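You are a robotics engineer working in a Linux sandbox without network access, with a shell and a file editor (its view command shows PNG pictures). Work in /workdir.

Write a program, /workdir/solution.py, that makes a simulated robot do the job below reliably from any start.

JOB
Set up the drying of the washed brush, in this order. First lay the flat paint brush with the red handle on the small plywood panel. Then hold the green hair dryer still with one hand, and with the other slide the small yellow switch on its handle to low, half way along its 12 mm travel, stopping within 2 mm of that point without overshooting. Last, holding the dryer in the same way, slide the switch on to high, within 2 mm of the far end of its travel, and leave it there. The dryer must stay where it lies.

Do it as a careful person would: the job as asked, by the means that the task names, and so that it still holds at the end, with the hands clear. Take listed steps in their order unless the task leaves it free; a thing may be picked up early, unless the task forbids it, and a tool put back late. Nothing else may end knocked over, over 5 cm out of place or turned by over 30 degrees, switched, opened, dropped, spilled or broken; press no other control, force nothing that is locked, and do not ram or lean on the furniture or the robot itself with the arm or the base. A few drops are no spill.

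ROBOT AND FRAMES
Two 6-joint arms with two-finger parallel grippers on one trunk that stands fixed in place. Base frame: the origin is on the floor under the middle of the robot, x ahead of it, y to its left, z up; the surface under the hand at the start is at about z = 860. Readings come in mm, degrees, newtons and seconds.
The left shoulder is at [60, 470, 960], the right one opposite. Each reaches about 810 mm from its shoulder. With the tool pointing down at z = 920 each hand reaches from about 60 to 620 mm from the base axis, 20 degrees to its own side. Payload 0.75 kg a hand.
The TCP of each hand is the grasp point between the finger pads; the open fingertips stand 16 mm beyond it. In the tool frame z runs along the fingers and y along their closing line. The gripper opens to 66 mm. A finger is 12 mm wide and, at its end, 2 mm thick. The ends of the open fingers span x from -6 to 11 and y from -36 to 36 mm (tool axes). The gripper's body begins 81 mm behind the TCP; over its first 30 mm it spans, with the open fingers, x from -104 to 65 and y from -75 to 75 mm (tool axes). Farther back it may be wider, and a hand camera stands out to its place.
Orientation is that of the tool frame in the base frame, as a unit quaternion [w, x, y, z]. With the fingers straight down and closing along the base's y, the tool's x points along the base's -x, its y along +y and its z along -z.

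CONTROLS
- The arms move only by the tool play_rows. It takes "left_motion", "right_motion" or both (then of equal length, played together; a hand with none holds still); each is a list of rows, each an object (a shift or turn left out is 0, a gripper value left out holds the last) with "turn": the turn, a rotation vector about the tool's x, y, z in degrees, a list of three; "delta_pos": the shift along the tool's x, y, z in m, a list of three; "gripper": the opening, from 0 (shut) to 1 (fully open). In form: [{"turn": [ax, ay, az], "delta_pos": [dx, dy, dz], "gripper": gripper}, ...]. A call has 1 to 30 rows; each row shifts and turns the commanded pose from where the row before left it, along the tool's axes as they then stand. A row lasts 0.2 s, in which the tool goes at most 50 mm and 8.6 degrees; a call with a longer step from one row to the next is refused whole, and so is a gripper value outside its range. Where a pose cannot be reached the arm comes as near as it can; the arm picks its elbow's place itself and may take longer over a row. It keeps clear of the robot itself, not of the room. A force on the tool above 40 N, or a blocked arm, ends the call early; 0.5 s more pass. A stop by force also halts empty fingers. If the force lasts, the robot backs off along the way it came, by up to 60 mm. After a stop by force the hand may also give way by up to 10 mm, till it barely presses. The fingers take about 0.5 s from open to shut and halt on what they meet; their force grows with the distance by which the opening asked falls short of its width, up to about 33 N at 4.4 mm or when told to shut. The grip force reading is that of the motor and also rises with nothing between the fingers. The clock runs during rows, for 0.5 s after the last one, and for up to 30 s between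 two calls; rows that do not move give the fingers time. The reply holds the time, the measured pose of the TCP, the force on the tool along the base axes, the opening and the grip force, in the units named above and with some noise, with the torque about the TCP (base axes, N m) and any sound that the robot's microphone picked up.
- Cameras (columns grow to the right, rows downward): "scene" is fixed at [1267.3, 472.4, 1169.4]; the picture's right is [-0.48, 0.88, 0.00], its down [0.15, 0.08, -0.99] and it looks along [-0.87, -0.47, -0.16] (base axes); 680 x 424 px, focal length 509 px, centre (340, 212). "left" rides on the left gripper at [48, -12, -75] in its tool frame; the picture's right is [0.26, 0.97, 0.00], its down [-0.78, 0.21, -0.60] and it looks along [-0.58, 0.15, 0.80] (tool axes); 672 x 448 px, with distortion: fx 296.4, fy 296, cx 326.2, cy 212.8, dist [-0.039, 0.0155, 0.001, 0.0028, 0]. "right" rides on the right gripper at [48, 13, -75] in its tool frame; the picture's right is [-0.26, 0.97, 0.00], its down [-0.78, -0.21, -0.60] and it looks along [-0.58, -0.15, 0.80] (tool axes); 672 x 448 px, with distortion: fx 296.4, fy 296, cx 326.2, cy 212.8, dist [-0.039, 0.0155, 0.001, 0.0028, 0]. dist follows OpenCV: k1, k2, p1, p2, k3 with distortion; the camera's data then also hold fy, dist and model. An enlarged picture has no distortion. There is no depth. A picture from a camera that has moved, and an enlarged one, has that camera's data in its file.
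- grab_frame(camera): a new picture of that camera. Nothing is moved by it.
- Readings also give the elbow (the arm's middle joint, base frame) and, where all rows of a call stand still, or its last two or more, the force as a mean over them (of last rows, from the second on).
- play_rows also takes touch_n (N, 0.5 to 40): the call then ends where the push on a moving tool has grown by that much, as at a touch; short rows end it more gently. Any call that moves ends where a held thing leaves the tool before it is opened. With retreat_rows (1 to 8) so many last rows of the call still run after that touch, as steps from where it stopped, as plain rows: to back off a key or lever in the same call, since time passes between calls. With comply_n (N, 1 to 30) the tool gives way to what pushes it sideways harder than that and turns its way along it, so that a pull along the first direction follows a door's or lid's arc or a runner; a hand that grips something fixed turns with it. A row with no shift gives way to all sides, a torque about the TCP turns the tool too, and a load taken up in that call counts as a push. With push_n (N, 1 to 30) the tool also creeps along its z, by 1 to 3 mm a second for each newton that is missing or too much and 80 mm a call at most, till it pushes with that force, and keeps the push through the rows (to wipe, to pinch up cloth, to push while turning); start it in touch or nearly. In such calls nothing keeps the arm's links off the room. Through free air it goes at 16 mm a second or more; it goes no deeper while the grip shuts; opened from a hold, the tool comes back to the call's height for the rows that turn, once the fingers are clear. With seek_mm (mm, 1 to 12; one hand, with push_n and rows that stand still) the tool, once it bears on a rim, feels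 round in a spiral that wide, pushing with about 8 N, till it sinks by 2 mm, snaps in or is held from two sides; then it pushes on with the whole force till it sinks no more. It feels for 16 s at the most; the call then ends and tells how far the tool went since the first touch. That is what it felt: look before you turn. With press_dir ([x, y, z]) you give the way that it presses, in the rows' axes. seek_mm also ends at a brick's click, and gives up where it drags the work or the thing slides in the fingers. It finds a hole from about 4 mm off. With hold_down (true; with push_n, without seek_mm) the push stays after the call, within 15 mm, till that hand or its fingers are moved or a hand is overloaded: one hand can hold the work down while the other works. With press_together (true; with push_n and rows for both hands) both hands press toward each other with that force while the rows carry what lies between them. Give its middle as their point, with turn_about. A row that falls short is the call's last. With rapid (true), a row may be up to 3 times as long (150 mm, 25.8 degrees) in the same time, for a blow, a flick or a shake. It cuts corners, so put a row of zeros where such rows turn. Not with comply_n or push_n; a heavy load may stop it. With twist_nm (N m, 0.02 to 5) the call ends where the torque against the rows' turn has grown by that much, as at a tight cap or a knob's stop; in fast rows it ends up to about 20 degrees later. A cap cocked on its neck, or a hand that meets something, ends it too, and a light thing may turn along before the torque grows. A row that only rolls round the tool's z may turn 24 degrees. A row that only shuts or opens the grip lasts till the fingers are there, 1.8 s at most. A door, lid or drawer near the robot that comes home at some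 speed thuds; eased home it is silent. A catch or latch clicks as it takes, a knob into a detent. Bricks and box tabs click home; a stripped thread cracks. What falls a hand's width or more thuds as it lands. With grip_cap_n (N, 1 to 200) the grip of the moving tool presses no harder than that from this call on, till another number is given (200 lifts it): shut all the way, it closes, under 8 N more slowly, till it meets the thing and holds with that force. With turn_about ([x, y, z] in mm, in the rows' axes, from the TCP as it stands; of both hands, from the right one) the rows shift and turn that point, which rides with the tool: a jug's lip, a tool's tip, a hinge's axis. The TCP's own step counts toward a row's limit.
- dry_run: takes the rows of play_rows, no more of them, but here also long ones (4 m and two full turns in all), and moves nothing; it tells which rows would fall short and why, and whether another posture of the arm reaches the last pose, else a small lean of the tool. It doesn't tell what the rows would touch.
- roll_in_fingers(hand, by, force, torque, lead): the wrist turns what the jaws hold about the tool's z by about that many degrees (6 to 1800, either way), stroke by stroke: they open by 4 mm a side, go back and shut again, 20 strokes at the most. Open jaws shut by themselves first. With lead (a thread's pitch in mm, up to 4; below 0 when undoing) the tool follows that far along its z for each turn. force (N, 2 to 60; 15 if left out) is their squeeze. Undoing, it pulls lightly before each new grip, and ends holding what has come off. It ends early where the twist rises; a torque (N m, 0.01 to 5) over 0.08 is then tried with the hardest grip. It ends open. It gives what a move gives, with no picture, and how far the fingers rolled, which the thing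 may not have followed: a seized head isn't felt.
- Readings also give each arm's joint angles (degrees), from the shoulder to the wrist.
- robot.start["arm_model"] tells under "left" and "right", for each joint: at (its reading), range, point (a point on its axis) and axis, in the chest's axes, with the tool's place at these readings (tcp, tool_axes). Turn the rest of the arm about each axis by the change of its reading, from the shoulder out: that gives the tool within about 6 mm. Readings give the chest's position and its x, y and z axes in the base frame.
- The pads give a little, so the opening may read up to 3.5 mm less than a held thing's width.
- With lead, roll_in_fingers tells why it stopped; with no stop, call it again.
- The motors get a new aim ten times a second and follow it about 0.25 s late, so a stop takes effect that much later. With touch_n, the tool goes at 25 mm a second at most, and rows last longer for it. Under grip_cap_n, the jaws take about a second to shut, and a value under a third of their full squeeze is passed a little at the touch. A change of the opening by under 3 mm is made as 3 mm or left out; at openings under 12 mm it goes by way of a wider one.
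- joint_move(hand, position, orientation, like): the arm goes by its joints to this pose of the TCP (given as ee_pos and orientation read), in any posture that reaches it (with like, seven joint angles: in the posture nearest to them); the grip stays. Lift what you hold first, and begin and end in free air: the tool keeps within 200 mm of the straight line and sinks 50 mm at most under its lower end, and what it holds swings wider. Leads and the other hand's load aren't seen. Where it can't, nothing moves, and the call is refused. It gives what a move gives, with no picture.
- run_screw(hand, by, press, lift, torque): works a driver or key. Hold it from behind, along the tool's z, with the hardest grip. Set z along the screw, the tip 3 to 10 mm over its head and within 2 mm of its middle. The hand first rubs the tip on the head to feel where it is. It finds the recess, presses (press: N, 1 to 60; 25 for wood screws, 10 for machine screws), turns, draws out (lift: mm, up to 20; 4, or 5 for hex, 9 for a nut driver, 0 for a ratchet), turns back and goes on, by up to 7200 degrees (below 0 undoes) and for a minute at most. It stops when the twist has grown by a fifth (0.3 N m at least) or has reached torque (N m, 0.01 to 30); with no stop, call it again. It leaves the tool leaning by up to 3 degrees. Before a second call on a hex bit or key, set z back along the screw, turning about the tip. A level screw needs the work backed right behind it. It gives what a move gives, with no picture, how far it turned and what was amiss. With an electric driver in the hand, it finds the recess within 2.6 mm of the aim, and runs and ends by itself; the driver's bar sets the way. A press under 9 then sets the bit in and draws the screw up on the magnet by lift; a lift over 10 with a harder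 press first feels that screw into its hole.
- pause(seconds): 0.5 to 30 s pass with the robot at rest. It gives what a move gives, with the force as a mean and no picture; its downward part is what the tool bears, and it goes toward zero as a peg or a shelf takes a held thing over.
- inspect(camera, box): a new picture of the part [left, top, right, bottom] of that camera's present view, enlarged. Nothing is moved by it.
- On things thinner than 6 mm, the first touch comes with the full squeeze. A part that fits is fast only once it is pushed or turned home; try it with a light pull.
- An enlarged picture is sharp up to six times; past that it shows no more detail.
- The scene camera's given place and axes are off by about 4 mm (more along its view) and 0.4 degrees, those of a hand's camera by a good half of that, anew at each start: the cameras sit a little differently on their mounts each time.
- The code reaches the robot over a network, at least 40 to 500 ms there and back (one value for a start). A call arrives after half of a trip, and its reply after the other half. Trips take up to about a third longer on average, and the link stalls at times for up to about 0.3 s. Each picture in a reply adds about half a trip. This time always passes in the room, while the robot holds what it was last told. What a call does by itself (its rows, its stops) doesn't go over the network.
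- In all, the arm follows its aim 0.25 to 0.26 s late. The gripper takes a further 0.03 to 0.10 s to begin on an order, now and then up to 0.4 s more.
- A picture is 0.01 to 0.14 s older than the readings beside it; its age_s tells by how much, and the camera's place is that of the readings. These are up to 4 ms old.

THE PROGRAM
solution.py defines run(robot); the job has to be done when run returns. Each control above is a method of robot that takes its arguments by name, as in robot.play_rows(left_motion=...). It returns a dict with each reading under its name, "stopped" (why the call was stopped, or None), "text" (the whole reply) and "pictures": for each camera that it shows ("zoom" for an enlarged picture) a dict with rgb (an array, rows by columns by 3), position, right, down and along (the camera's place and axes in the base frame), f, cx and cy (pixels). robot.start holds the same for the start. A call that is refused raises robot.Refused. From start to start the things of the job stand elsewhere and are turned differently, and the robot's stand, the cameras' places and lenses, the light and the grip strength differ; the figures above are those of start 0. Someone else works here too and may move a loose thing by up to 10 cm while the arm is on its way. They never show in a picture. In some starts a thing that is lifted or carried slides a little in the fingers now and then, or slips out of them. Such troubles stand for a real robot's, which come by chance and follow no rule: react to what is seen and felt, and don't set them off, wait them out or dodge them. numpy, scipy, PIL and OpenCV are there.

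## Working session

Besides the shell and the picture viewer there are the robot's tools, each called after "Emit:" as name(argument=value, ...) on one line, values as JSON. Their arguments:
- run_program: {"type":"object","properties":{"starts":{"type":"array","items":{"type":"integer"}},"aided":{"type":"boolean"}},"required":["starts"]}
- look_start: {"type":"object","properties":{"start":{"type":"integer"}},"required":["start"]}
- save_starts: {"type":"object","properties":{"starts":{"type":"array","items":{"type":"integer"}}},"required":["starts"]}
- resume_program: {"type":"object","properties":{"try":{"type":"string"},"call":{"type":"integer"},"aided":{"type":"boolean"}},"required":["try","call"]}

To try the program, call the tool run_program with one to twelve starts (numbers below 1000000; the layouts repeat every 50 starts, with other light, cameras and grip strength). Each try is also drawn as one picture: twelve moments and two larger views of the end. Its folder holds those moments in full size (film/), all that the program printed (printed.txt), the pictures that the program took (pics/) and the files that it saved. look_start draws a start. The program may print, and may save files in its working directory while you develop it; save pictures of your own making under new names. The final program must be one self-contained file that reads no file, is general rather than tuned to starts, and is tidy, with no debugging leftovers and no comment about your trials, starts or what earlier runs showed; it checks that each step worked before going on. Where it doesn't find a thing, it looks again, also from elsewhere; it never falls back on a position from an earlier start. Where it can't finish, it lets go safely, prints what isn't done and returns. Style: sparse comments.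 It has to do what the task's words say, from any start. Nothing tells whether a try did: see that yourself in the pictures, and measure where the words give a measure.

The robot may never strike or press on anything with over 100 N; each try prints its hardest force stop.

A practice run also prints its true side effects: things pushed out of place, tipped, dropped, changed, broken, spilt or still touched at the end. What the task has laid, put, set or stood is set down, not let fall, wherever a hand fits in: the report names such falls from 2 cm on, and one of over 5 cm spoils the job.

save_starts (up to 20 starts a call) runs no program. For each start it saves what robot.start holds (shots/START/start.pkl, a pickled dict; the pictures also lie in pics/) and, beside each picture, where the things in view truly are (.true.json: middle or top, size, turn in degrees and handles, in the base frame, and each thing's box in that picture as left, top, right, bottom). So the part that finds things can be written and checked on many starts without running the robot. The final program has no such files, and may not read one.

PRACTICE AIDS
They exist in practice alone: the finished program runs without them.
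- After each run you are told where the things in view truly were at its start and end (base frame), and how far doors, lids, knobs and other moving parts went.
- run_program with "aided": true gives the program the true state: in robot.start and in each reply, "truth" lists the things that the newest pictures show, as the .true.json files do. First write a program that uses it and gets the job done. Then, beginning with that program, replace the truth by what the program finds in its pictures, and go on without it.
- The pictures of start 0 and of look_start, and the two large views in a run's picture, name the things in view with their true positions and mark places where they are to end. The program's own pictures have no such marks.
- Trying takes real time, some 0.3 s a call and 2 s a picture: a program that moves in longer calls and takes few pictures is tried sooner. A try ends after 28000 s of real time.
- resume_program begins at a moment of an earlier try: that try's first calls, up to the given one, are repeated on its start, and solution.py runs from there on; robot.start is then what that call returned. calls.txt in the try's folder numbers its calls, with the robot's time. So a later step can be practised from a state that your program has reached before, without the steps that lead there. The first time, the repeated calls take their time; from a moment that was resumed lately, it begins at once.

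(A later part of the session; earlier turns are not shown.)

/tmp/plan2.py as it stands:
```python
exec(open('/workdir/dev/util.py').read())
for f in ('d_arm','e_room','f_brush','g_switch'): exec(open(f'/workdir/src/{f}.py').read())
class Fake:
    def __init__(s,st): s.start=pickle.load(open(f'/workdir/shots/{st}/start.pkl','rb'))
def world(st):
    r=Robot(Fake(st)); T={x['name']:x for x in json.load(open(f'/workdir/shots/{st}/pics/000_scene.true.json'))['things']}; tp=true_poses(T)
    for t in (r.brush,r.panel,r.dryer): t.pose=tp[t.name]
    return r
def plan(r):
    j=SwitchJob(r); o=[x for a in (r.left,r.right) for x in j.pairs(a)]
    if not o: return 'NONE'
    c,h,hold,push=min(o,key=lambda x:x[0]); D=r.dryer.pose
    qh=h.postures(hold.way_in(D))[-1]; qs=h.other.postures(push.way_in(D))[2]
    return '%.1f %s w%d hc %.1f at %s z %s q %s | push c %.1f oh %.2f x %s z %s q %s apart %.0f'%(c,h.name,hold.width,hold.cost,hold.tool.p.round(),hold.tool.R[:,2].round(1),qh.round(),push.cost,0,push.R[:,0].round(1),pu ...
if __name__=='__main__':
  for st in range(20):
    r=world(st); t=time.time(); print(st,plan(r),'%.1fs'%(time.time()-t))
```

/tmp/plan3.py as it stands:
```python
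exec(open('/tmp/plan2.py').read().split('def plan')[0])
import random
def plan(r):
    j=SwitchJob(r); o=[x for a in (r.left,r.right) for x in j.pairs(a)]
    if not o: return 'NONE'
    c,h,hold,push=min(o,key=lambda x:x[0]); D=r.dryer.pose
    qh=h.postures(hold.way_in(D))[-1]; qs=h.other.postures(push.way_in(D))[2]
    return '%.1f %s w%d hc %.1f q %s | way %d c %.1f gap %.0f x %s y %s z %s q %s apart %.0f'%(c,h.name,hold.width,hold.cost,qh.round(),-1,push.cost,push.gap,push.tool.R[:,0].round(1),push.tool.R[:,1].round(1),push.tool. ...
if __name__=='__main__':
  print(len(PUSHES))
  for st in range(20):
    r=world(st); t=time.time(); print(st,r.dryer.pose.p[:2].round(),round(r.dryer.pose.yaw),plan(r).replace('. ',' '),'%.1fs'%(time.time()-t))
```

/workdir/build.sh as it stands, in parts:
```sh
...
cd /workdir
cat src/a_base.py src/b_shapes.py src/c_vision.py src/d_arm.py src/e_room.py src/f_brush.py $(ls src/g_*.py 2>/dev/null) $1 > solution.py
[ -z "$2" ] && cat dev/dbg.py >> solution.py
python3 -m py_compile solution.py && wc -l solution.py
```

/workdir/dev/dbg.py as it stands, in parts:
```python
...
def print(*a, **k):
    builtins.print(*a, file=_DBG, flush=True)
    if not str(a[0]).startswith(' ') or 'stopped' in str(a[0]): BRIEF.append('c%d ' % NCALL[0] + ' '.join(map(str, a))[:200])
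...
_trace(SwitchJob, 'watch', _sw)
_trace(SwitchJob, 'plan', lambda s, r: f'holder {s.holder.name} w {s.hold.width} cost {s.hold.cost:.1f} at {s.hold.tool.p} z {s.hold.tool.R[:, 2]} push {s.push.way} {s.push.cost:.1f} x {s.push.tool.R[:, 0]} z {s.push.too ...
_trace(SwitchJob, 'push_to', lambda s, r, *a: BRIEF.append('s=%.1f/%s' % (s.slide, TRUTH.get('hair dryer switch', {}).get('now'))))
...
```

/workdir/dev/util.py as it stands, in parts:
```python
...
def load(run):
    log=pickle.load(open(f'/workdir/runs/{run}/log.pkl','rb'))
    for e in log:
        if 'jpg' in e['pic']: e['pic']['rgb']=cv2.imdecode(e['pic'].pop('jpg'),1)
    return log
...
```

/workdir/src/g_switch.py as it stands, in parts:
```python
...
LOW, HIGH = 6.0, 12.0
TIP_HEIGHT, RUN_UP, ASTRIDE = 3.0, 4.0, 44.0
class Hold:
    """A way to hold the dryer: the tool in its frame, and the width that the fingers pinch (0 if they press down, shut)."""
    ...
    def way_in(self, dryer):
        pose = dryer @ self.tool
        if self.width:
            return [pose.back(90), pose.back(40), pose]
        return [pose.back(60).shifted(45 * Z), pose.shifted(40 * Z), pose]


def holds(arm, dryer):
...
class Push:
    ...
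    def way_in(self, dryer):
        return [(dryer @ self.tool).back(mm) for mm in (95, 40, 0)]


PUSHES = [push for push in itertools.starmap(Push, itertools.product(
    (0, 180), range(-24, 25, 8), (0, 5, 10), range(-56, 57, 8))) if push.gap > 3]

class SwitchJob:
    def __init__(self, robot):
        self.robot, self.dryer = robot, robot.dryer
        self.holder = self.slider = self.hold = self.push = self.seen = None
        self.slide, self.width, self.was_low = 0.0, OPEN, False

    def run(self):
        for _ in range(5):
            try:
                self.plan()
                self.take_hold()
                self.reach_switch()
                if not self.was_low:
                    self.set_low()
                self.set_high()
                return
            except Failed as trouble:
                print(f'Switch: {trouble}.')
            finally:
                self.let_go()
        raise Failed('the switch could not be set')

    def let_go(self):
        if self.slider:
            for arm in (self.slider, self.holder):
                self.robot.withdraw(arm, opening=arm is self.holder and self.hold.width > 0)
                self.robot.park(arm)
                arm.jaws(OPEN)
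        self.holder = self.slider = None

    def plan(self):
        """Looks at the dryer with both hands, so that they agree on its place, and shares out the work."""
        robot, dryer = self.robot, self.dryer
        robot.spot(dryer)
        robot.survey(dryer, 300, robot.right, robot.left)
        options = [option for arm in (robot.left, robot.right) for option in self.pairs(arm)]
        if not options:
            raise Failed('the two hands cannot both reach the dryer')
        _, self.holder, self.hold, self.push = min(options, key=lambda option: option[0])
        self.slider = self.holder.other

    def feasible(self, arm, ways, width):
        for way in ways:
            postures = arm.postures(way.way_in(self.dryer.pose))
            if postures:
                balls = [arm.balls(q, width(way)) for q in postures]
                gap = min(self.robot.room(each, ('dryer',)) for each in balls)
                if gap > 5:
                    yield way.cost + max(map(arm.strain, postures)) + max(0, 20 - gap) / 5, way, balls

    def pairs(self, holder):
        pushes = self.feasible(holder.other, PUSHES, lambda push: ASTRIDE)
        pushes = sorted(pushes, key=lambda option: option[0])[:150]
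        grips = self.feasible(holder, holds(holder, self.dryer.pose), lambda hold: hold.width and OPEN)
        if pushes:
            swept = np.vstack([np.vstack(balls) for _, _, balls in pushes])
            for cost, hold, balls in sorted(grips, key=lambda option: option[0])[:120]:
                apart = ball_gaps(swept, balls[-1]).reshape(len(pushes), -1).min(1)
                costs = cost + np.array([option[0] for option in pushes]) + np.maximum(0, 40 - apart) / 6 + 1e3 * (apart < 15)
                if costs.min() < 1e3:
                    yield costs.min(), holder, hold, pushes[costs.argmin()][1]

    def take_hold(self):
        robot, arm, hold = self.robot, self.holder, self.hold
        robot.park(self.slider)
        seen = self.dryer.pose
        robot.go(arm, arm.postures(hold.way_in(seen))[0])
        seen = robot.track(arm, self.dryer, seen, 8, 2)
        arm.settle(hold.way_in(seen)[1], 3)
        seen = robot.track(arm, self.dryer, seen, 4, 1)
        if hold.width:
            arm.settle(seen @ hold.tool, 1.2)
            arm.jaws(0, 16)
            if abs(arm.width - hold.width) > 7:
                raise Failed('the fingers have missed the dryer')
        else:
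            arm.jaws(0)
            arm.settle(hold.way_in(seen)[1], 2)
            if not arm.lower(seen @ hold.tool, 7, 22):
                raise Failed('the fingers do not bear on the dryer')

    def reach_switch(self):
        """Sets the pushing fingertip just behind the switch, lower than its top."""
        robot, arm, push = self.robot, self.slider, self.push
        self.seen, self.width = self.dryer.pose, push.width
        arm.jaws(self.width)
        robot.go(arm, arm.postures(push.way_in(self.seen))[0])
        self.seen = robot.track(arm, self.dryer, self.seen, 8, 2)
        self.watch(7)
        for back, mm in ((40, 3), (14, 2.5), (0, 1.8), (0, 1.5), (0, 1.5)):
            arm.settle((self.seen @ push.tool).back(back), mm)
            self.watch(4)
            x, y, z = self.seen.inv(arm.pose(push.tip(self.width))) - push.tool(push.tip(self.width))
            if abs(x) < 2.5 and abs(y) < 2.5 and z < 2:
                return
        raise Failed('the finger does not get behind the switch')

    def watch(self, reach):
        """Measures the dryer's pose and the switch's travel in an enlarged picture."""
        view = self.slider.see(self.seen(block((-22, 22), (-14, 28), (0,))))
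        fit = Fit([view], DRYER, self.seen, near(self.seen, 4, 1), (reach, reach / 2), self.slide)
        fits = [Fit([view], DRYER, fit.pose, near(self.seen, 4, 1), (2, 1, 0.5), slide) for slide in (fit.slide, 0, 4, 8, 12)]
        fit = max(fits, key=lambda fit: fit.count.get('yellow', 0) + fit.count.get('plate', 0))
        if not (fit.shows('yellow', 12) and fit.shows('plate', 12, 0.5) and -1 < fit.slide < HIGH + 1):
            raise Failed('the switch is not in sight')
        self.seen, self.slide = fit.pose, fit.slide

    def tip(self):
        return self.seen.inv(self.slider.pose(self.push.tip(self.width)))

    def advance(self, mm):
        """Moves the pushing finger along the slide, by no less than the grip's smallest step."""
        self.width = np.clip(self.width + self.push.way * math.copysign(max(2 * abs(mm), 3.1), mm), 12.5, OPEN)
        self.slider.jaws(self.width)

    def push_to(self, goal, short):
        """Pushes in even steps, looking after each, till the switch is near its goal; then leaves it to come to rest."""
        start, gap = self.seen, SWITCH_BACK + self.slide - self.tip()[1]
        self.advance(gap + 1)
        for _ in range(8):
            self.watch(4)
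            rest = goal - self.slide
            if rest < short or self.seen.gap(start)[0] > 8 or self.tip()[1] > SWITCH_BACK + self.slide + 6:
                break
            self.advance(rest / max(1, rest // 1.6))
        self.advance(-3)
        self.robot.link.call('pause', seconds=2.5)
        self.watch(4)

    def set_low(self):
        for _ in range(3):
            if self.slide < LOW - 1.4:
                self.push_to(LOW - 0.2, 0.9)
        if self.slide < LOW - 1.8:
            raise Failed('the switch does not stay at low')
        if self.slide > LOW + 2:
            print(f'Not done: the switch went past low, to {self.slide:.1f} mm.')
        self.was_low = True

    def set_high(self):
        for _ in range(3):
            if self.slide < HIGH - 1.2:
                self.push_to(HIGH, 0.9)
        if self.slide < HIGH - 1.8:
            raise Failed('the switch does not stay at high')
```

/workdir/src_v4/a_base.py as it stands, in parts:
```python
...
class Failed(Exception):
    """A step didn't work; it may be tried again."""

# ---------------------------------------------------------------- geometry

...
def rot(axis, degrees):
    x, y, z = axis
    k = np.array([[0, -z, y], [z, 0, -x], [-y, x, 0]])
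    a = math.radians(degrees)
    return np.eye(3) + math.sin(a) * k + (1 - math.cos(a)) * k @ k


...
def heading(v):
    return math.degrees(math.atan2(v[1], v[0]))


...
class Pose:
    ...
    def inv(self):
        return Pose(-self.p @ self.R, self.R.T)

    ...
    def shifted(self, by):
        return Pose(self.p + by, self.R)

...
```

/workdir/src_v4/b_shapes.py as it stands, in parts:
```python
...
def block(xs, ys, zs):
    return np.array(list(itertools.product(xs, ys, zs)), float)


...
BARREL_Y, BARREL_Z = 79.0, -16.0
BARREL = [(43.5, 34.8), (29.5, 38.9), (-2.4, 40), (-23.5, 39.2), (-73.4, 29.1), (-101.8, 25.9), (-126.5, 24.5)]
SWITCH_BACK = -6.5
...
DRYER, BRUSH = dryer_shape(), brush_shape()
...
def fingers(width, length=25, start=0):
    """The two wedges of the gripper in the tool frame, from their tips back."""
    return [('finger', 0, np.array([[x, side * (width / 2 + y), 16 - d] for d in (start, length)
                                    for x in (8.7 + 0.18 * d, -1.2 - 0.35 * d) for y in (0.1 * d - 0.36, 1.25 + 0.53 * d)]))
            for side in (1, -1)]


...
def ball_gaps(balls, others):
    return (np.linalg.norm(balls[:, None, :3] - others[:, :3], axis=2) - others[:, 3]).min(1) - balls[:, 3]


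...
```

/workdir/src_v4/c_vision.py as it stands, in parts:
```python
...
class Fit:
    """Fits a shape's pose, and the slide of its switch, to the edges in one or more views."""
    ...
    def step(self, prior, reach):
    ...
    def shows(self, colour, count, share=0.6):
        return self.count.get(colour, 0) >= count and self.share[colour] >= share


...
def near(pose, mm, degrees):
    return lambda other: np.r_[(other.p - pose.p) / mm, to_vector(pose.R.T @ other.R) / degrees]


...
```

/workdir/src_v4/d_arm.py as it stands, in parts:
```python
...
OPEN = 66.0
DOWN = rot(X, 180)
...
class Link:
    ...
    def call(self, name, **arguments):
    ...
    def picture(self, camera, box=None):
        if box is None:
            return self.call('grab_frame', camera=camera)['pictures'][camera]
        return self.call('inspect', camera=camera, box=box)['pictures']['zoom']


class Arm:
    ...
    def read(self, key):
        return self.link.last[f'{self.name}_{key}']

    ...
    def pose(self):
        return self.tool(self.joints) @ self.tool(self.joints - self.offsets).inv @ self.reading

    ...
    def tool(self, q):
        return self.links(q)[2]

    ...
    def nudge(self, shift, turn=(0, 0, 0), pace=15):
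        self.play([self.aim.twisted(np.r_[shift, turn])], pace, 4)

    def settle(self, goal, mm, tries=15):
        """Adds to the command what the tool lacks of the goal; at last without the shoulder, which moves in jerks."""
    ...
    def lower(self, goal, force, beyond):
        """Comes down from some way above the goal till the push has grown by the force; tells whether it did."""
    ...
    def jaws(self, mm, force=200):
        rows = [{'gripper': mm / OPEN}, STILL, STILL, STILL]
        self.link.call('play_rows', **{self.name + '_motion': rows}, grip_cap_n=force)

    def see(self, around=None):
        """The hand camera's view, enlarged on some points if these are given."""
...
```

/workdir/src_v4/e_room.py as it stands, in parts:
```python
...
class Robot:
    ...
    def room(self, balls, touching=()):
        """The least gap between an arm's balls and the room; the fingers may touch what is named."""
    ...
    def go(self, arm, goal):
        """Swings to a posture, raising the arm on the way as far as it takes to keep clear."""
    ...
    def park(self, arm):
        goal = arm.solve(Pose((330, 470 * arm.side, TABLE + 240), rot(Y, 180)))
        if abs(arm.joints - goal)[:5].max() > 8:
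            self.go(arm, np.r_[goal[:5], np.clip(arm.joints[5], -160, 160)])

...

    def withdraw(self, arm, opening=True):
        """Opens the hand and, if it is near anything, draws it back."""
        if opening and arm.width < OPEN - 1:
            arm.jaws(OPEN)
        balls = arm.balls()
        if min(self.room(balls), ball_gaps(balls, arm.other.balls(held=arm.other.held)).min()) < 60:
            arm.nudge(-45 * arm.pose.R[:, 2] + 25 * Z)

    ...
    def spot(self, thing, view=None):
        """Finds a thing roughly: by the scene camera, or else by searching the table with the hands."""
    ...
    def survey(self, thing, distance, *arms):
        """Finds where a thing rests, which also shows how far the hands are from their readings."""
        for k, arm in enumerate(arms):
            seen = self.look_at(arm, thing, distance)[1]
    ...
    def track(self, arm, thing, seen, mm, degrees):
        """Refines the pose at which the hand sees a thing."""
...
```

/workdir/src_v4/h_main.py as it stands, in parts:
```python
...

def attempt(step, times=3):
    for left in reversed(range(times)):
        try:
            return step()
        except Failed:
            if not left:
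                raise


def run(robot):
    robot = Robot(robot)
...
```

```bash
cd /workdir; python3 - <<'E'
s=open('src/g_switch.py').read()
a=s.index('class SwitchJob:')
s=s[:a]+'''class SwitchJob:
    def __init__(self, robot):
        self.robot, self.dryer = robot, robot.dryer
        self.holder = self.slider = self.hold = self.push = self.seen = None
        self.slide, self.width, self.was_low = 0.0, ASTRIDE, False
        self.failed = []

    def run(self):
        for _ in range(6):
            try:
                self.plan()
                self.take_hold()
                self.reach_switch()
                if not self.was_low:
                    self.set_low()
                self.set_high()
                return
            except Failed as trouble:
                print(f'Switch: {trouble}.')
                if self.holder:
                    self.failed.append(self.push if self.slider.width < OPEN - 5 else self.hold)
            finally:
                self.let_go()
        raise Failed('the switch could not be set')

    def let_go(self):
        if self.holder:
            for arm, width in ((self.slider, ASTRIDE), (self.holder, OPEN if self.hold.width else 0)):
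                attempt(lambda: self.robot.withdraw(arm, width))
                attempt(lambda: self.robot.park(arm))
                arm.jaws(OPEN)
        self.holder = self.slider = None

    def plan(self):
        """Looks at the dryer with both hands, so that they agree on its place, and shares out the work."""
        robot, dryer = self.robot, self.dryer
        robot.spot(dryer)
        robot.survey(dryer, 300, robot.right, robot.left)
        options = [option for arm in (robot.left, robot.right) for option in self.pairs(arm)]
        if not options:
            raise Failed('the two hands cannot both reach the dryer')
        _, self.holder, self.hold, self.push = min(options, key=lambda option: option[0])
        self.slider = self.holder.other

    def feasible(self, arm, ways, width):
        for way in ways:
            postures = arm.postures(way.way_in(self.dryer.pose))
            if postures:
                balls = [arm.balls(q, width(way)) for q in postures]
                gap = min(self.robot.room(each, ('dryer',)) for each in balls)
                if gap > 5:
                    again = sum(np.less(way.tool.gap(other.tool), (20, 20)).all() for other in self.failed)
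                    yield way.cost + max(map(arm.strain, postures)) + max(0, 20 - gap) / 5 + 2 * again, way, balls

    def pairs(self, holder):
        pushes = self.feasible(holder.other, PUSHES, lambda push: ASTRIDE)
        pushes = sorted(pushes, key=lambda option: option[0])[:150]
        grips = self.feasible(holder, holds(holder, self.dryer.pose), lambda hold: hold.width and OPEN)
        if pushes:
            swept = np.vstack([np.vstack(balls) for _, _, balls in pushes])
            for cost, hold, balls in sorted(grips, key=lambda option: option[0])[:120]:
                apart = ball_gaps(swept, balls[-1]).reshape(len(pushes), -1).min(1)
                costs = cost + np.array([option[0] for option in pushes]) + np.maximum(0, 40 - apart) / 6 + 1e3 * (apart < 15)
                if costs.min() < 1e3:
                    yield costs.min(), holder, hold, pushes[costs.argmin()][1]

    def take_hold(self):
        robot, arm, hold = self.robot, self.holder, self.hold
        robot.park(self.slider)
        seen = self.dryer.pose
        robot.go(arm, arm.postures(hold.way_in(seen))[0])
        seen = robot.track(arm, self.dryer, seen, 8, 2)
        arm.settle(hold.way_in(seen)[1], 3)
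        seen = robot.track(arm, self.dryer, seen, 4, 1)
        if hold.width:
            arm.settle(seen @ hold.tool, 1.2)
            arm.jaws(0, 16)
            self.check_hold()
        else:
            arm.jaws(0)
            arm.settle(hold.way_in(seen)[1], 2)
            if not arm.lower(seen @ hold.tool, 7, 22):
                raise Failed('the fingers do not bear on the dryer')

    def check_hold(self):
        if abs(self.holder.width - self.hold.width) > 7:
            raise Failed('the fingers do not hold the dryer')

    def reach_switch(self):
        """Sets the pushing fingertip just behind the switch, lower than its top."""
        robot, arm, push = self.robot, self.slider, self.push
        self.seen = self.dryer.pose
        self.grip(ASTRIDE)
        robot.go(arm, arm.postures(push.way_in(self.seen))[0])
        self.seen = robot.track(arm, self.dryer, self.seen, 8, 2)
        self.watch(7)
        for back, mm in ((40, 3), (14, 2.5), (0, 1.8), (0, 1.5), (0, 1.5)):
            arm.settle((self.seen @ push.tool).back(back), mm)
            self.watch(4)
            x, y, z = self.tip() - push.tool(push.tip(ASTRIDE))
            if abs(x) < 2.5 and abs(y) < 2.5 and z < 2:
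                return
        raise Failed('the finger does not get behind the switch')

    def watch(self, reach):
        """Measures the dryer's pose and the switch's travel in an enlarged picture."""
        view = self.slider.see(self.seen(block((-22, 22), (-14, 28), (0,))))
        fit = Fit([view], DRYER, self.seen, near(self.seen, 4, 1), (reach, reach / 2), self.slide)
        fits = [Fit([view], DRYER, fit.pose, near(self.seen, 4, 1), (2, 1, 0.5), slide) for slide in (fit.slide, 0, 4, 8, 12)]
        fit = max(fits, key=lambda fit: fit.count.get('yellow', 0) + fit.count.get('plate', 0))
        if not (fit.shows('yellow', 12) and fit.shows('plate', 12, 0.5) and -1 < fit.slide < HIGH + 1):
            raise Failed('the switch is not in sight')
        self.seen, self.slide = fit.pose, fit.slide

    def tip(self):
        return self.seen.inv(self.slider.pose(self.push.tip(self.width)))

    def grip(self, width):
        self.width = width
        self.slider.jaws(width)

    def advance(self, mm):
        """Moves the pushing finger on by the grip's smallest step or more; by the arm once the other finger is at the switch."""
        width = self.width - max(2 * mm, 3.1)
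        if width > 13.5:
            self.grip(width)
        elif self.width > 17:
            self.grip(13.5)
        else:
            self.slider.nudge(min(mm, 2.5) * self.seen.R[:, 1])

    def push_to(self, goal, short):
        """Pushes in even steps, looking after each, till the switch is near its goal; then leaves it to come to rest."""
        self.check_hold()
        start, gap = self.seen, SWITCH_BACK + self.slide - self.tip()[1]
        self.advance(gap + 1)
        for _ in range(10):
            self.watch(4)
            rest = goal - self.slide
            if rest < short or self.seen.gap(start)[0] > 8 or self.tip()[1] > SWITCH_BACK + self.slide + 6:
                break
            self.advance(0.9 * rest / max(1, rest // 1.75))
        self.grip(self.width + 7)
        self.robot.link.call('pause', seconds=2.5)
        self.watch(4)

    def set_low(self):
        for _ in range(3):
            if self.slide < LOW - 1.5:
                self.push_to(LOW - 0.3, 1)
        if self.slide < LOW - 1.7:
            raise Failed('the switch does not stay at low')
        if self.slide > LOW + 2:
            print(f'Not done: the switch went past low, to {self.slide:.1f} mm.')
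        self.was_low = True

    def set_high(self):
        for short in (2.5, 1.5, 0.8):
            if self.slide < HIGH - 1.2:
                self.push_to(HIGH, short)
        self.grip(ASTRIDE)
        self.slider.nudge(-30 * self.slider.pose.R[:, 2])
        self.watch(4)
        if self.slide < HIGH - 1.7:
            raise Failed('the switch does not stay at high')
'''
open('src/g_switch.py','w').write(s)
s=open('src/e_room.py').read()
s=s.replace('''    def withdraw(self, arm, opening=True):
        """Opens the hand and, if it is near anything, draws it back."""
        if opening and arm.width < OPEN - 1:
            arm.jaws(OPEN)''','''    def withdraw(self, arm, width=OPEN):
        """Opens the hand and, if it is near anything, draws it back."""
        if arm.width < width - 1:
            arm.jaws(width)''')
open('src/e_room.py','w').write(s)
s=open('src/h_main.py').read()
att='''def attempt(step, times=3):
    for left in reversed(range(times)):
        try:
            return step()
        except Failed:
            if not left:
                raise


'''
s=s.replace(att,'')
open('src/h_main.py','w').write(s)
s=open('src/a_base.py').read()
s=s.replace('''# ---------------------------------------------------------------- geometry''',att+'''# ---------------------------------------------------------------- geometry''')
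open('src/a_base.py','w').write(s)
s=open('dev/dbg.py').read()
s=s.replace("push {s.push.way} {s.push.cost:.1f}","push {s.push.cost:.1f}")
open('dev/dbg.py','w').write(s)
E
./build.sh src/h_main.py
```

```text
1445 solution.py
```

Emit:
run_program(starts=[1,3,6,7,9,14], aided=true)

```text
start 1: the program ran to its end; ended at 239 s after 118 calls; force stops 0; side effects: none; picture: runs/018_start1/film.png
truly, at the start (base frame, mm): paint brush middle [519.0, -402.0, 868.0], turned -50.0 degrees; plywood painting panel middle [455.0, 216.0, 869.0], turned -165.0 degrees; hair dryer middle [549.0, -189.0, 892.0], turned -90.0 degrees; hair dryer switch middle [534.0, -231.0, 911.0], slid to -0.0 (shut 0.0, open 12.0); spray can cap middle [685.0, 450.0, 1034.0], turned -80.0 degrees; spray nozzle middle [647.0, 622.0, 1008.0], slid to -0.0 (shut 0.0, open 3.0); black spray can middle [685.0, 450.0, 943.0], turned -80.0 degrees; webbing spray can middle [647.0, 622.0, 929.0], turned -53.0 degrees; grey painted glass shard middle [471.0, 806.0, 865.0], turned -90.0 degrees; white painted glass shard middle [528.0, 805.0, 865.0], turned -90.0 degrees; spray can cap middle [820.0, 415.0, 1034.0], turned -105.0 degrees
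truly, at the end (base frame, mm): paint brush middle [449.0, 210.0, 886.0], turned -166.0 degrees; plywood painting panel middle [455.0, 213.0, 869.0], turned -165.0 degrees; hair dryer middle [549.0, -189.0, 892.0], turned -90.0 degrees; hair dryer switch middle [534.0, -231.0, 911.0], slid to -0.0 (shut 0.0, open 12.0); spray can cap middle [685.0, 450.0, 1034.0], turned -80.0 degrees; black spray can middle [685.0, 450.0, 943.0], turned -80.0 degrees
truly, parts that move: hair dryer switch slides from 0 (shut) to 12 (open) mm: -0 at the start, -0 to -0 on the way, -0 at the end; spray nozzle slides from 0 (shut) to 3 (open) mm: -0 at the start, -0 to -0 on the way, -0 at the end
right handle | left ferrule | laid c75 | c82 Switch: the two hands cannot both reach the dryer. | c89 Switch: the two hands cannot both reach the dryer. | c96 Switch: the two hands cannot both reach the dryer. | c103 Switch: the two hands cannot both reach the dryer. | c110 Switch: the two hands cannot both reach the dryer. | c117 Switch: the two hands cannot both reach the dryer. | c118 Stopped, as the switch could not be set. Not done: the switch to low, the switch to high.

start 3: the program ran to its end; ended at 202 s after 140 calls; force stops 0; side effects: none; picture: runs/018_start3/film.png
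truly, at the start (base frame, mm): paint brush middle [499.0, -448.0, 868.0], turned -24.0 degrees; plywood painting panel middle [427.0, 259.0, 869.0], turned 122.0 degrees; hair dryer middle [427.0, -207.0, 890.0], turned -34.0 degrees; hair dryer switch middle [451.0, -241.0, 915.0], slid to -0.0 (shut 0.0, open 12.0); hair dryer impeller middle [509.0, -182.0, 906.0], turned to -1.2 degrees (shut 0.0, open 360.0)
truly, at the end (base frame, mm): paint brush middle [446.0, 256.0, 886.0], turned -58.0 degrees; plywood painting panel middle [432.0, 262.0, 869.0], turned 121.0 degrees; hair dryer middle [429.0, -206.0, 890.0], turned -34.0 degrees; hair dryer switch middle [459.0, -230.0, 917.0], slid to 12.0 (shut 0.0, open 12.0); webbing spray can middle [597.0, 622.0, 929.0], turned -53.0 degrees; hair dryer impeller middle [511.0, -181.0, 906.0], turned to 287292.0 degrees (shut 0.0, open 360.0)
truly, parts that move: hair dryer switch slides from 0 (shut) to 12 (open) mm: -0 at the start, -0 to 12 on the way, 12 at the end; hair dryer impeller turns from 0 (shut) to 360 (open) degrees: -1.2 at the start, -1.4 to 287292 on the way, 287292 at the end
right ferrule | pull [ -5.2 -19.3] | left handle | laid c79 | hold left 54/57 | s=5.9/5.9 | s=12.0/12.0 | c140 Done: the brush lies on the panel and the switch is at 12.0 mm.

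start 6: the program ran to its end; ended at 222 s after 143 calls; force stops 0; side effects: none; picture: runs/018_start6/film.png
truly, at the start (base frame, mm): paint brush middle [487.0, -420.0, 868.0], turned -50.0 degrees; plywood painting panel middle [473.0, 315.0, 869.0], turned -146.0 degrees; hair dryer middle [554.0, -86.0, 891.0], turned 90.0 degrees; hair dryer switch middle [570.0, -44.0, 911.0], slid to -0.0 (shut 0.0, open 12.0)
truly, at the end (base frame, mm): paint brush middle [472.0, 315.0, 886.0], turned -145.0 degrees; plywood painting panel middle [473.0, 315.0, 869.0], turned -146.0 degrees; hair dryer middle [554.0, -85.0, 891.0], turned 89.0 degrees; hair dryer switch middle [558.0, -43.0, 912.0], slid to 12.0 (shut 0.0, open 12.0)
truly, parts that move: hair dryer switch slides from 0 (shut) to 12 (open) mm: -0 at the start, -0 to 12 on the way, 12 at the end; hair dryer impeller turns from 0 (shut) to 360 (open) degrees: -1.6 at the start, -1.6 to 227028 on the way, 227028 at the end
right handle | left ferrule | laid c81 | hold right 54/57 | s=5.7/5.5 | s=12.3/12.0 | c143 Done: the brush lies on the panel and the switch is at 12.0 mm.

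start 7: the program ran to its end; ended at 280 s after 150 calls; force stops 0; side effects: none; picture: runs/018_start7/film.png
truly, at the start (base frame, mm): paint brush middle [454.0, -329.0, 868.0], turned 47.0 degrees; plywood painting panel middle [409.0, 250.0, 869.0], turned -118.0 degrees; hair dryer middle [444.0, -83.0, 888.0], turned -19.0 degrees; hair dryer impeller middle [516.0, -38.0, 906.0], turned to -0.5 degrees (shut 0.0, open 360.0)
truly, at the end (base frame, mm): paint brush middle [447.0, 202.0, 886.0], turned 43.0 degrees; plywood painting panel middle [440.0, 185.0, 869.0], turned -125.0 degrees; hair dryer middle [446.0, -83.0, 891.0], turned -19.0 degrees; hair dryer switch middle [485.0, -100.0, 912.0], slid to 12.0 (shut 0.0, open 12.0); spray can cap middle [635.0, 550.0, 1034.0], turned -80.0 degrees; black spray can middle [635.0, 550.0, 943.0], turned -80.0 degrees
truly, parts that move: hair dryer impeller turns from 0 (shut) to 360 (open) degrees: -0.5 at the start, -0.5 to 296365 on the way, 296365 at the end; hair dryer switch slides from 0 (shut) to 12 (open) mm: -0 at the start, -0 to 12 on the way, 12 at the end; spray nozzle slides from 0 (shut) to 3 (open) mm: -0 at the start, -0 to -0 on the way, -0 at the end
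right handle | pull [-86.9 -23.3] | left ferrule | laid c85 | hold right 38/41 | s=4.9/5.1 | s=11.8/12.0 | c150 Done: the brush lies on the panel and the switch is at 11.9 mm.

start 9: the program ran to its end; ended at 217 s after 150 calls; force stops 0; side effects: none; picture: runs/018_start9/film.png
truly, at the start (base frame, mm): paint brush middle [482.0, -402.0, 868.0], turned 95.0 degrees; plywood painting panel middle [478.0, 160.0, 869.0], turned -30.0 degrees; hair dryer middle [517.0, -128.0, 888.0], turned -109.0 degrees; hair dryer switch middle [490.0, -159.0, 913.0], slid to -0.0 (shut 0.0, open 12.0)
truly, at the end (base frame, mm): paint brush middle [481.0, 161.0, 886.0], turned 126.0 degrees; plywood painting panel middle [477.0, 160.0, 869.0], turned -30.0 degrees; hair dryer middle [518.0, -129.0, 888.0], turned -109.0 degrees; hair dryer switch middle [501.0, -163.0, 915.0], slid to 12.0 (shut 0.0, open 12.0)
truly, parts that move: hair dryer switch slides from 0 (shut) to 12 (open) mm: -0 at the start, -0 to 12 on the way, 12 at the end; hair dryer impeller turns from 0 (shut) to 360 (open) degrees: -0.8 at the start, -0.8 to -0.8 on the way, -0.8 at the end
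right handle | pull [-100.    0.] | left ferrule | laid c83 | hold left 38/40 | s=5.3/5.5 | s=12.1/12.0 | c150 Done: the brush lies on the panel and the switch is at 11.9 mm.

start 14: the program ran to its end; ended at 255 s after 163 calls; force stops 0; side effects: none; picture: runs/018_start14/film.png
truly, at the start (base frame, mm): paint brush middle [511.0, -387.0, 868.0], turned -109.0 degrees; plywood painting panel middle [452.0, 176.0, 869.0], turned 174.0 degrees; hair dryer middle [408.0, -69.0, 891.0], turned -115.0 degrees; hair dryer switch middle [377.0, -101.0, 910.0], slid to -0.0 (shut 0.0, open 12.0)
truly, at the end (base frame, mm): paint brush middle [451.0, 183.0, 886.0], turned 175.0 degrees; plywood painting panel middle [452.0, 177.0, 869.0], turned 174.0 degrees; hair dryer middle [406.0, -70.0, 891.0], turned -114.0 degrees; hair dryer switch middle [385.0, -107.0, 912.0], slid to 12.0 (shut 0.0, open 12.0)
truly, parts that move: hair dryer switch slides from 0 (shut) to 12 (open) mm: -0 at the start, -0 to 12 on the way, 12 at the end
right handle | pull [17.3 10. ] | left ferrule | laid c88 | hold left 54/55 | s=6.0/6.0 | s=12.0/12.0 | c163 Done: the brush lies on the panel and the switch is at 11.8 mm.
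```

View /workdir/runs/018_start9/film.png

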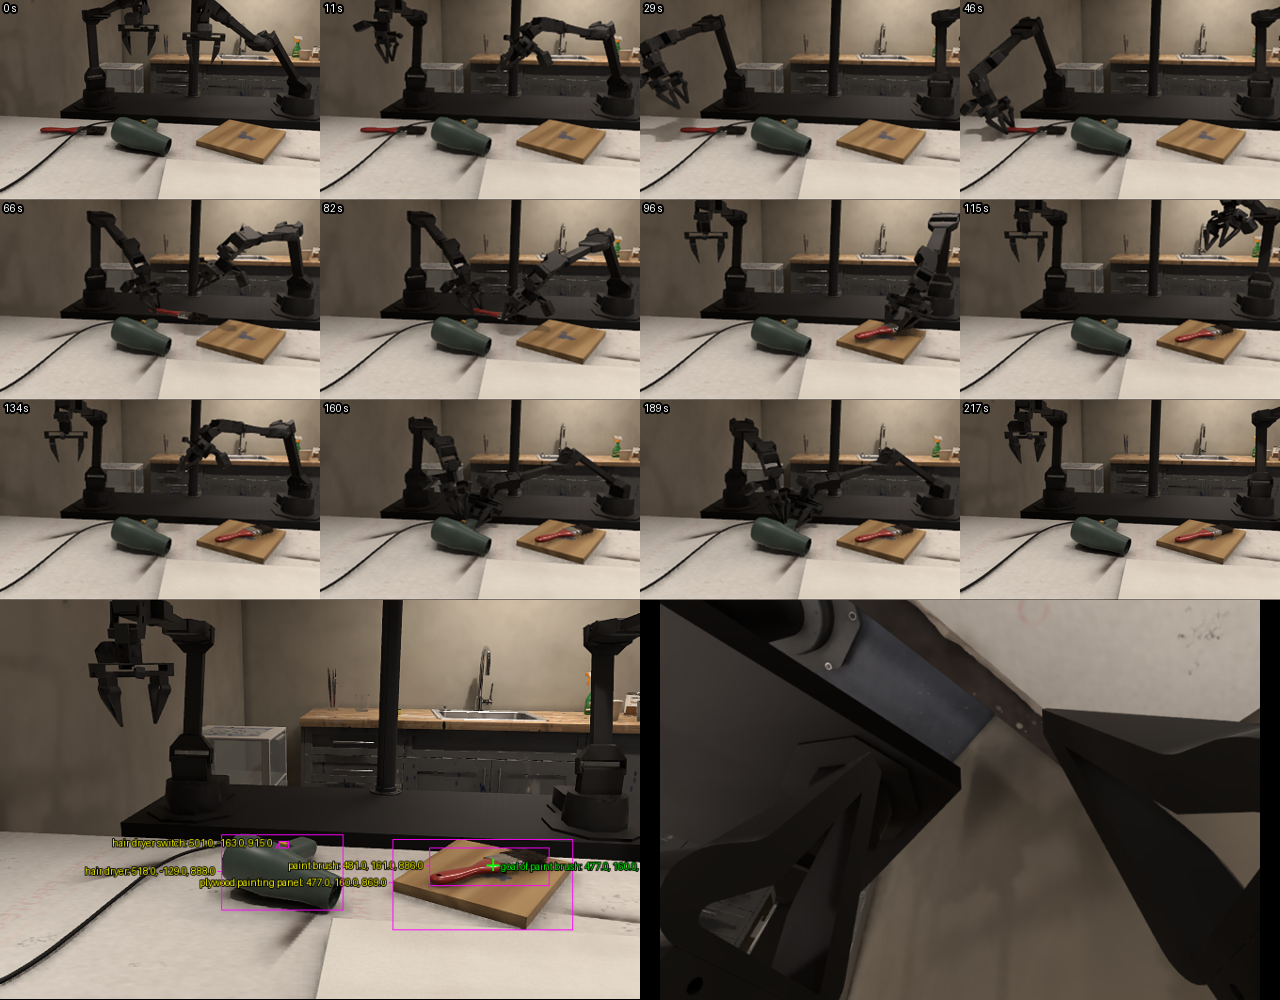

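```bash
cd /workdir; for s in 3 6 7 9 14; do echo == $s; grep -E 'sound' runs/018_start$s/dbg.txt | head -8; done; grep -E 'learn' runs/018_start1/dbg.txt | tail -4; grep -h impeller runs/0*/printed.txt | head
```

```text
== 3
   [sound] 125 ['heard: click']
== 6
   [sound] 129 ['heard: click']
== 7
   [sound] 136 ['heard: click']
== 9
   [sound] 137 ['heard: click']
== 14
   [sound] 149 ['heard: click']
 learn c107-107 0.0s True right dryer L [ 0.8  0.  -0.1 -3.  -0.7  0.6] R [-1.3 -0.3  0.   1.9  0.4 -0. ] up [1.2 7.9] err [ 2.8 -6.   0.9 -1.2 -0.2 -0.8] lens [ 45.5  15.5 -71.1] True
 learn c110-110 0.0s True left dryer L [ 0.8  0.1 -0.1 -2.9 -0.8  0.7] R [-1.3 -0.3 -0.   1.9  0.3  0.1] up [1.1 7.9] err [ 2.9 -5.6  1.  -1.1 -0.2 -1. ] lens [ 47.8 -11.3 -75.3] True
 learn c114-114 0.0s True right dryer L [ 0.8  0.1 -0.1 -2.9 -0.8  0.7] R [-1.3 -0.3 -0.   1.8  0.4  0. ] up [1.3 7.9] err [ 2.5 -6.1  0.8 -1.3 -0.2 -0.8] lens [ 45.5  15.5 -71.1] True
 learn c117-117 0.0s True left dryer L [ 0.8  0.1 -0.1 -2.9 -0.9  0.7] R [-1.3 -0.3 -0.   1.9  0.4  0. ] up [1.1 7.9] err [ 2.5 -5.6  0.9 -1.1 -0.2 -0.7] lens [ 47.8 -11.3 -75.3] True
[{'name': 'paint brush', 'centre': [552.0, -397.0, 868.0], 'size': [220.0, 51.0, 17.0], 'yaw': -136.0, 'tilt': 0, 'foot_top_z': [860.0, 877.0], 'handles': [[598.0, -352.0, 868.0]]}, {'name': 'plywood painting panel', 'centre': [406.0, 245.0, 869.0], 'size': [250.0, 200.0, 18.0], 'yaw': 85.0, 'tilt': 0, 'foot_top_z': [860.0, 878.0]}, {'name': 'hair dryer', 'centre': [401.0, -119.0, 891.0], 'size': [170.0, 212.0, 80.0], 'yaw': -140.0, 'tilt': 8, 'foot_top_z': [837.0, 945.0]}, {'name': 'hair dryer switch', 'centre': [358.0, -134.0, 910.0], 'handles': [[358.0, -133.0, 913.0]], 'moves': 'slides', 'axis': [0.63, -0.76, 0.13], 'now': -0.0, 'shut_open':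 [0.0, 12.0]}, {'name': 'hair dryer impeller', 'centre': [399.0, -205.0, 900.0], 'moves': 'turns', 'axis': [-0.77, -0.64, 0.0], 'pivot': [399.0, -205.0, 900.0], 'now': -0.5, 'shut_open': [0.0, 360.0]}, {'name': 'spray can cap', 'centre': [635.0, 500.0, 1034.0], 'size': [64.0, 62.0, 42.0], 'yaw': -80.0, 'tilt': 0, 'foot_top_z': [1013.0, 1055.0]}, {'name': 'black spray can', 'centre': [635.0, 500.0, 943.0], 'size': [66.0, 66.0, 167.0], 'yaw': -80.0, 'tilt': 0, 'foot_top_z': [860.0, 1027.0]}, {'name': 'webbing spray can', 'centre': [597.0, 672.0, 929.0], 'size': [69.0, 69.0, 138.0], 'yaw': -53.0, 'tilt': 0, 'foot_top_z': [860.0, 998.0]}, {'name': 'spray can cap', 'centre': [770.0, 465.0, 1034.0], 'size': [64.0, 62.0, 42.0], 'yaw': -105.0, 'tilt': 0, 'foot_top_z': [1013.0, 1055.0]}, {'name': 'white spray can', 'centre': [770.0, 465.0, 943.0], 'size': [66.0, 66.0, 167.0], 'yaw': -105.0, 'tilt': 0, 'foot_top_z': [860.0, 1027.0]}, {'name': 'grey painted glass shard', 'centre': [421.0, 856.0, 865.0], 'size': [64.0, 46.0, 2.0], 'yaw': -90.0, 'tilt': 0, 'foot_top_z': [864.0, 866.0]}]
[{'name': 'paint brush', 'centre': [552.0, -397.0, 868.0], 'size': [220.0, 51.0, 17.0], 'yaw': -136.0, 'tilt': 0, 'foot_top_z': [860.0, 877.0], 'handles': [[598.0, -352.0, 868.0]]}, {'name': 'plywood painting panel', 'centre': [406.0, 245.0, 869.0], 'size': [250.0, 200.0, 18.0], 'yaw': 85.0, 'tilt': 0, 'foot_top_z': [860.0, 878.0]}, {'name': 'hair dryer', 'centre': [401.0, -119.0, 891.0], 'size': [170.0, 212.0, 80.0], 'yaw': -140.0, 'tilt': 8, 'foot_top_z': [837.0, 945.0]}, {'name': 'hair dryer switch', 'centre': [358.0, -134.0, 910.0], 'handles': [[358.0, -133.0, 913.0]], 'moves': 'slides', 'axis': [0.63, -0.76, 0.13], 'now': -0.0, 'shut_open': [0.0, 12.0]}, {'name': 'hair dryer impeller', 'centre':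 [399.0, -205.0, 900.0], 'moves': 'turns', 'axis': [-0.77, -0.64, 0.0], 'pivot': [399.0, -205.0, 900.0], 'now': -0.5, 'shut_open': [0.0, 360.0]}, {'name': 'spray can cap', 'centre': [635.0, 500.0, 1034.0], 'size': [64.0, 62.0, 42.0], 'yaw': -80.0, 'tilt': 0, 'foot_top_z': [1013.0, 1055.0]}, {'name': 'black spray can', 'centre': [635.0, 500.0, 943.0], 'size': [66.0, 66.0, 167.0], 'yaw': -80.0, 'tilt': 0, 'foot_top_z': [860.0, 1027.0]}, {'name': 'webbing spray can', 'centre': [597.0, 672.0, 929.0], 'size': [69.0, 69.0, 138.0], 'yaw': -53.0, 'tilt': 0, 'foot_top_z': [860.0, 998.0]}, {'name': 'spray can cap', 'centre': [770.0, 465.0, 1034.0], 'size': [64.0, 62.0, 42.0], 'yaw': -105.0, 'tilt': 0, 'foot_top_z': [1013.0, 1055.0]}, {'name': 'white spray can', 'centre': [770.0, 465.0, 943.0], 'size': [66.0, 66.0, 167.0], 'yaw': -105.0, 'tilt': 0, 'foot_top_z': [860.0, 1027.0]}, {'name': 'grey painted glass shard', 'centre': [421.0, 856.0, 865.0], 'size': [64.0, 46.0, 2.0], 'yaw': -90.0, 'tilt': 0, 'foot_top_z': [864.0, 866.0]}]
```

```bash
cd /workdir; python3 - <<'E'
import pickle
for s in (6,9):
    L=pickle.load(open(f'runs/018_start{s}/log.pkl','rb'))
    print(s,[(round(l['state']['clock']),l['truth'].get('hair dryer impeller',{}).get('now')) for l in L][::3], L[-1]['truth'].get('hair dryer impeller',{}).get('now'))
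E
cat > /tmp/l1.py <<'E'
exec(open('/tmp/plan3.py').read().split("if __name__")[0])
r=world(1); j=SwitchJob(r)
r.left.offsets=np.array([0.8,0.1,-0.1,-2.9,-0.8,0.7]); r.dryer.pose=r.dryer.pose.shifted([2.5,-5.6,0.9])
for arm in (r.left,r.right):
    H=sorted(j.feasible(arm,holds(arm,r.dryer.pose),lambda h:h.width and OPEN),key=lambda o:o[0])
    P=sorted(j.feasible(arm,PUSHES,lambda h:44),key=lambda o:o[0])
    print(arm.name,len(H),len(P))
    for c,h,b in H[:5]: print('  ',round(c,1),h.width,h.tool.p.round(),(r.dryer.pose@h.tool).R[:,2].round(2))
D=r.dryer.pose
for name,p in dict(nozzle=(-120,79,-16),mid=(0,79,24),handle_end=(0,-85,0),switch=(0,0,0)).items(): print(name,D(p).round(),np.linalg.norm(D(p)-r.left.shoulder).round(),np.linalg.norm(D(p)-r.right.shoulder).round())
E
python3 /tmp/l1.py
```

```text
6 [(0, None), (7, None), (28, -1.6), (41, -1.6), (79, -1.6), (124, -1.6), (142, -1.6), (172, -1.6), (178, -1.6), (183, -1.6), (192, 47099.8), (202, 114491.8)] 139187.8
9 [(0, None), (12, None), (25, -0.8), (66, -0.8), (91, -0.8), (124, -0.8), (143, -0.8), (158, -0.8), (165, -0.8), (172, -0.8), (181, -0.8), (186, -0.8), (196, -0.8)] -0.8
left 0 0
right 567 463
   2.0 54 [-109.   78.  -11.] [ 0.38  0.17 -0.91]
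   2.6 38 [  0. -71.  -9.] [ 0.74  0.   -0.67]
   2.7 38 [ -0. -77. -14.] [ 0.74 -0.   -0.67]
   2.7 38 [  0. -70.  -9.] [ 0.61  0.   -0.79]
   2.8 38 [ -0. -76. -13.] [ 0.61 -0.   -0.79]
nozzle [ 617. -116.  902.] 811.0 662.0
mid [ 612. -236.  941.] 896.0 599.0
handle_end [ 452. -236.  896.] 810.0 461.0
switch [ 536. -236.  907.] 854.0 533.0
```

```bash
cd /workdir; python3 - <<'E'
import pickle
s=pickle.load(open('shots/1/start.pkl','rb'))
m=s['arm_model']['left']
for k,v in m.items(): print(k,v)
E
cat > /tmp/l1.py <<'E'
exec(open('/tmp/plan3.py').read().split("if __name__")[0])
r=world(1); j=SwitchJob(r); arm=r.left
D0=r.dryer.pose
for x in (-118,-121):
 for lean in (68,75,80,85):
  for facing in (0,90,180,270):
    best=None
    for ex in range(-10,30):
        D=D0.shifted(ex*np.array([.69,-.72,0]))
        top = D((x, BARREL_Y, BARREL_Z)) + Z * np.interp(x, *np.transpose(BARREL[::-1]))
        R = rot(Z, heading(top - arm.shoulder)) @ rot(Y, -lean) @ rot(Z, facing) @ DOWN
        low = min(fingers(0, 0)[0][2] @ R.T, key=lambda point: point[2])
        tip = np.r_[(R @ (3.7, 0, 16))[:2], low[2]]
        h=Hold(0,D.inv@Pose(top-tip,R),0)
        P=arm.postures(h.way_in(D))
        if P: best=(ex,P[-1].round(),round(min(r.room(arm.balls(q,0),('dryer',)) for q in P)))
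    print(x,lean,facing,best)
E
python3 /tmp/l1.py
```

```text
at [-0.12, -3.86, 0.0, 89.14, 0.07, 95.25, -0.2]
range [[-175.0, 175.0], [-104.0, 70.0], [0.0, 0.0], [2.0, 178.0], [-175.0, 175.0], [-105.0, 126.0], [-175.0, 175.0]]
point [[60.0, 470.0, -48.1], [60.0, 470.0, 0.0], [60.0, 470.0, 0.0], [99.2, 470.1, 303.3], [298.5, 470.5, 319.8], [398.2, 470.7, 328.0], [397.2, 470.6, 223.3]]
axis [[0.0, 0.0, -1.0], [-0.0021, 1.0, 0.0], [0.0, 0.0, 0.0], [-0.0021, 1.0, 0.0], [-0.9966, -0.0021, -0.0823], [-0.002, 1.0, -0.0012], [0.0092, 0.0012, 1.0]]
slides [False, False, False, False, False, False, False]
tcp [396.4, 470.5, 128.3]
tool_axes [[-1.0, 0.0006, 0.0084], [0.0006, 1.0, -0.0013], [-0.0084, -0.0012, -1.0]]
-118 68 0 None
-118 68 90 (-8, array([-47.,  65.,  30.,   1.,  17.,  89.]), 29)
-118 68 180 (-10, array([-46.,  64.,  30.,   0.,  18.,   0.]), 40)
-118 68 270 (-8, array([-46.,  65.,  30.,  -1.,  17., -89.]), 30)
-118 75 0 None
-118 75 90 (4, array([-47.,  69.,  27.,   2.,   9.,  88.]), 15)
-118 75 180 (2, array([-46.,  67.,  28.,   0.,   9.,  -0.]), 27)
-118 75 270 (4, array([-46.,  69.,  27.,  -2.,   9., -88.]), 16)
-118 80 0 None
-118 80 90 (6, array([-47.,  69.,  30.,  25.,   1.,  65.]), 5)
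-118 80 180 (6, array([-46.,  69.,  29.,   0.,   2.,  -0.]), 18)
-118 80 270 (6, array([-46.,  69.,  30., -23.,   1., -67.]), 6)
-118 85 0 None
-118 85 90 (5, array([-47.,  69.,  34.,  -3.,  -8.,  93.]), -5)
-118 85 180 (6, array([-46.,  69.,  33.,  -0.,  -6.,   0.]), 8)
-118 85 270 (5, array([-46.,  69.,  34.,   3.,  -8., -93.]), -4)
-121 68 0 None
-121 68 90 (-5, array([-47.,  65.,  29.,   1.,  18.,  89.]), 29)
-121 68 180 (-8, array([-46.,  64.,  30.,   0.,  18.,  -0.]), 40)
-121 68 270 (-6, array([-46.,  65.,  30.,  -1.,  17., -89.]), 30)
-121 75 0 None
-121 75 90 (6, array([-47.,  69.,  28.,   2.,   9.,  88.]), 15)
-121 75 180 (4, array([-46.,  67.,  28.,   0.,   9.,  -0.]), 27)
-121 75 270 (6, array([-46.,  68.,  27.,  -2.,   9., -88.]), 16)
-121 80 0 None
-121 80 90 (8, array([-47.,  69.,  31.,  29.,   1.,  61.]), 5)
-121 80 180 (8, array([-46.,  68.,  30.,   0.,   2.,  -0.]), 17)
-121 80 270 (8, array([-46.,  69.,  31., -26.,   1., -64.]), 6)
-121 85 0 None
-121 85 90 (7, array([-47.,  69.,  34.,  -3.,  -8.,  93.]), -5)
-121 85 180 (8, array([-46.,  69.,  33.,   0.,  -7.,   0.]), 8)
-121 85 270 (7, array([-46.,  69.,  34.,   3.,  -8., -93.]), -4)
```

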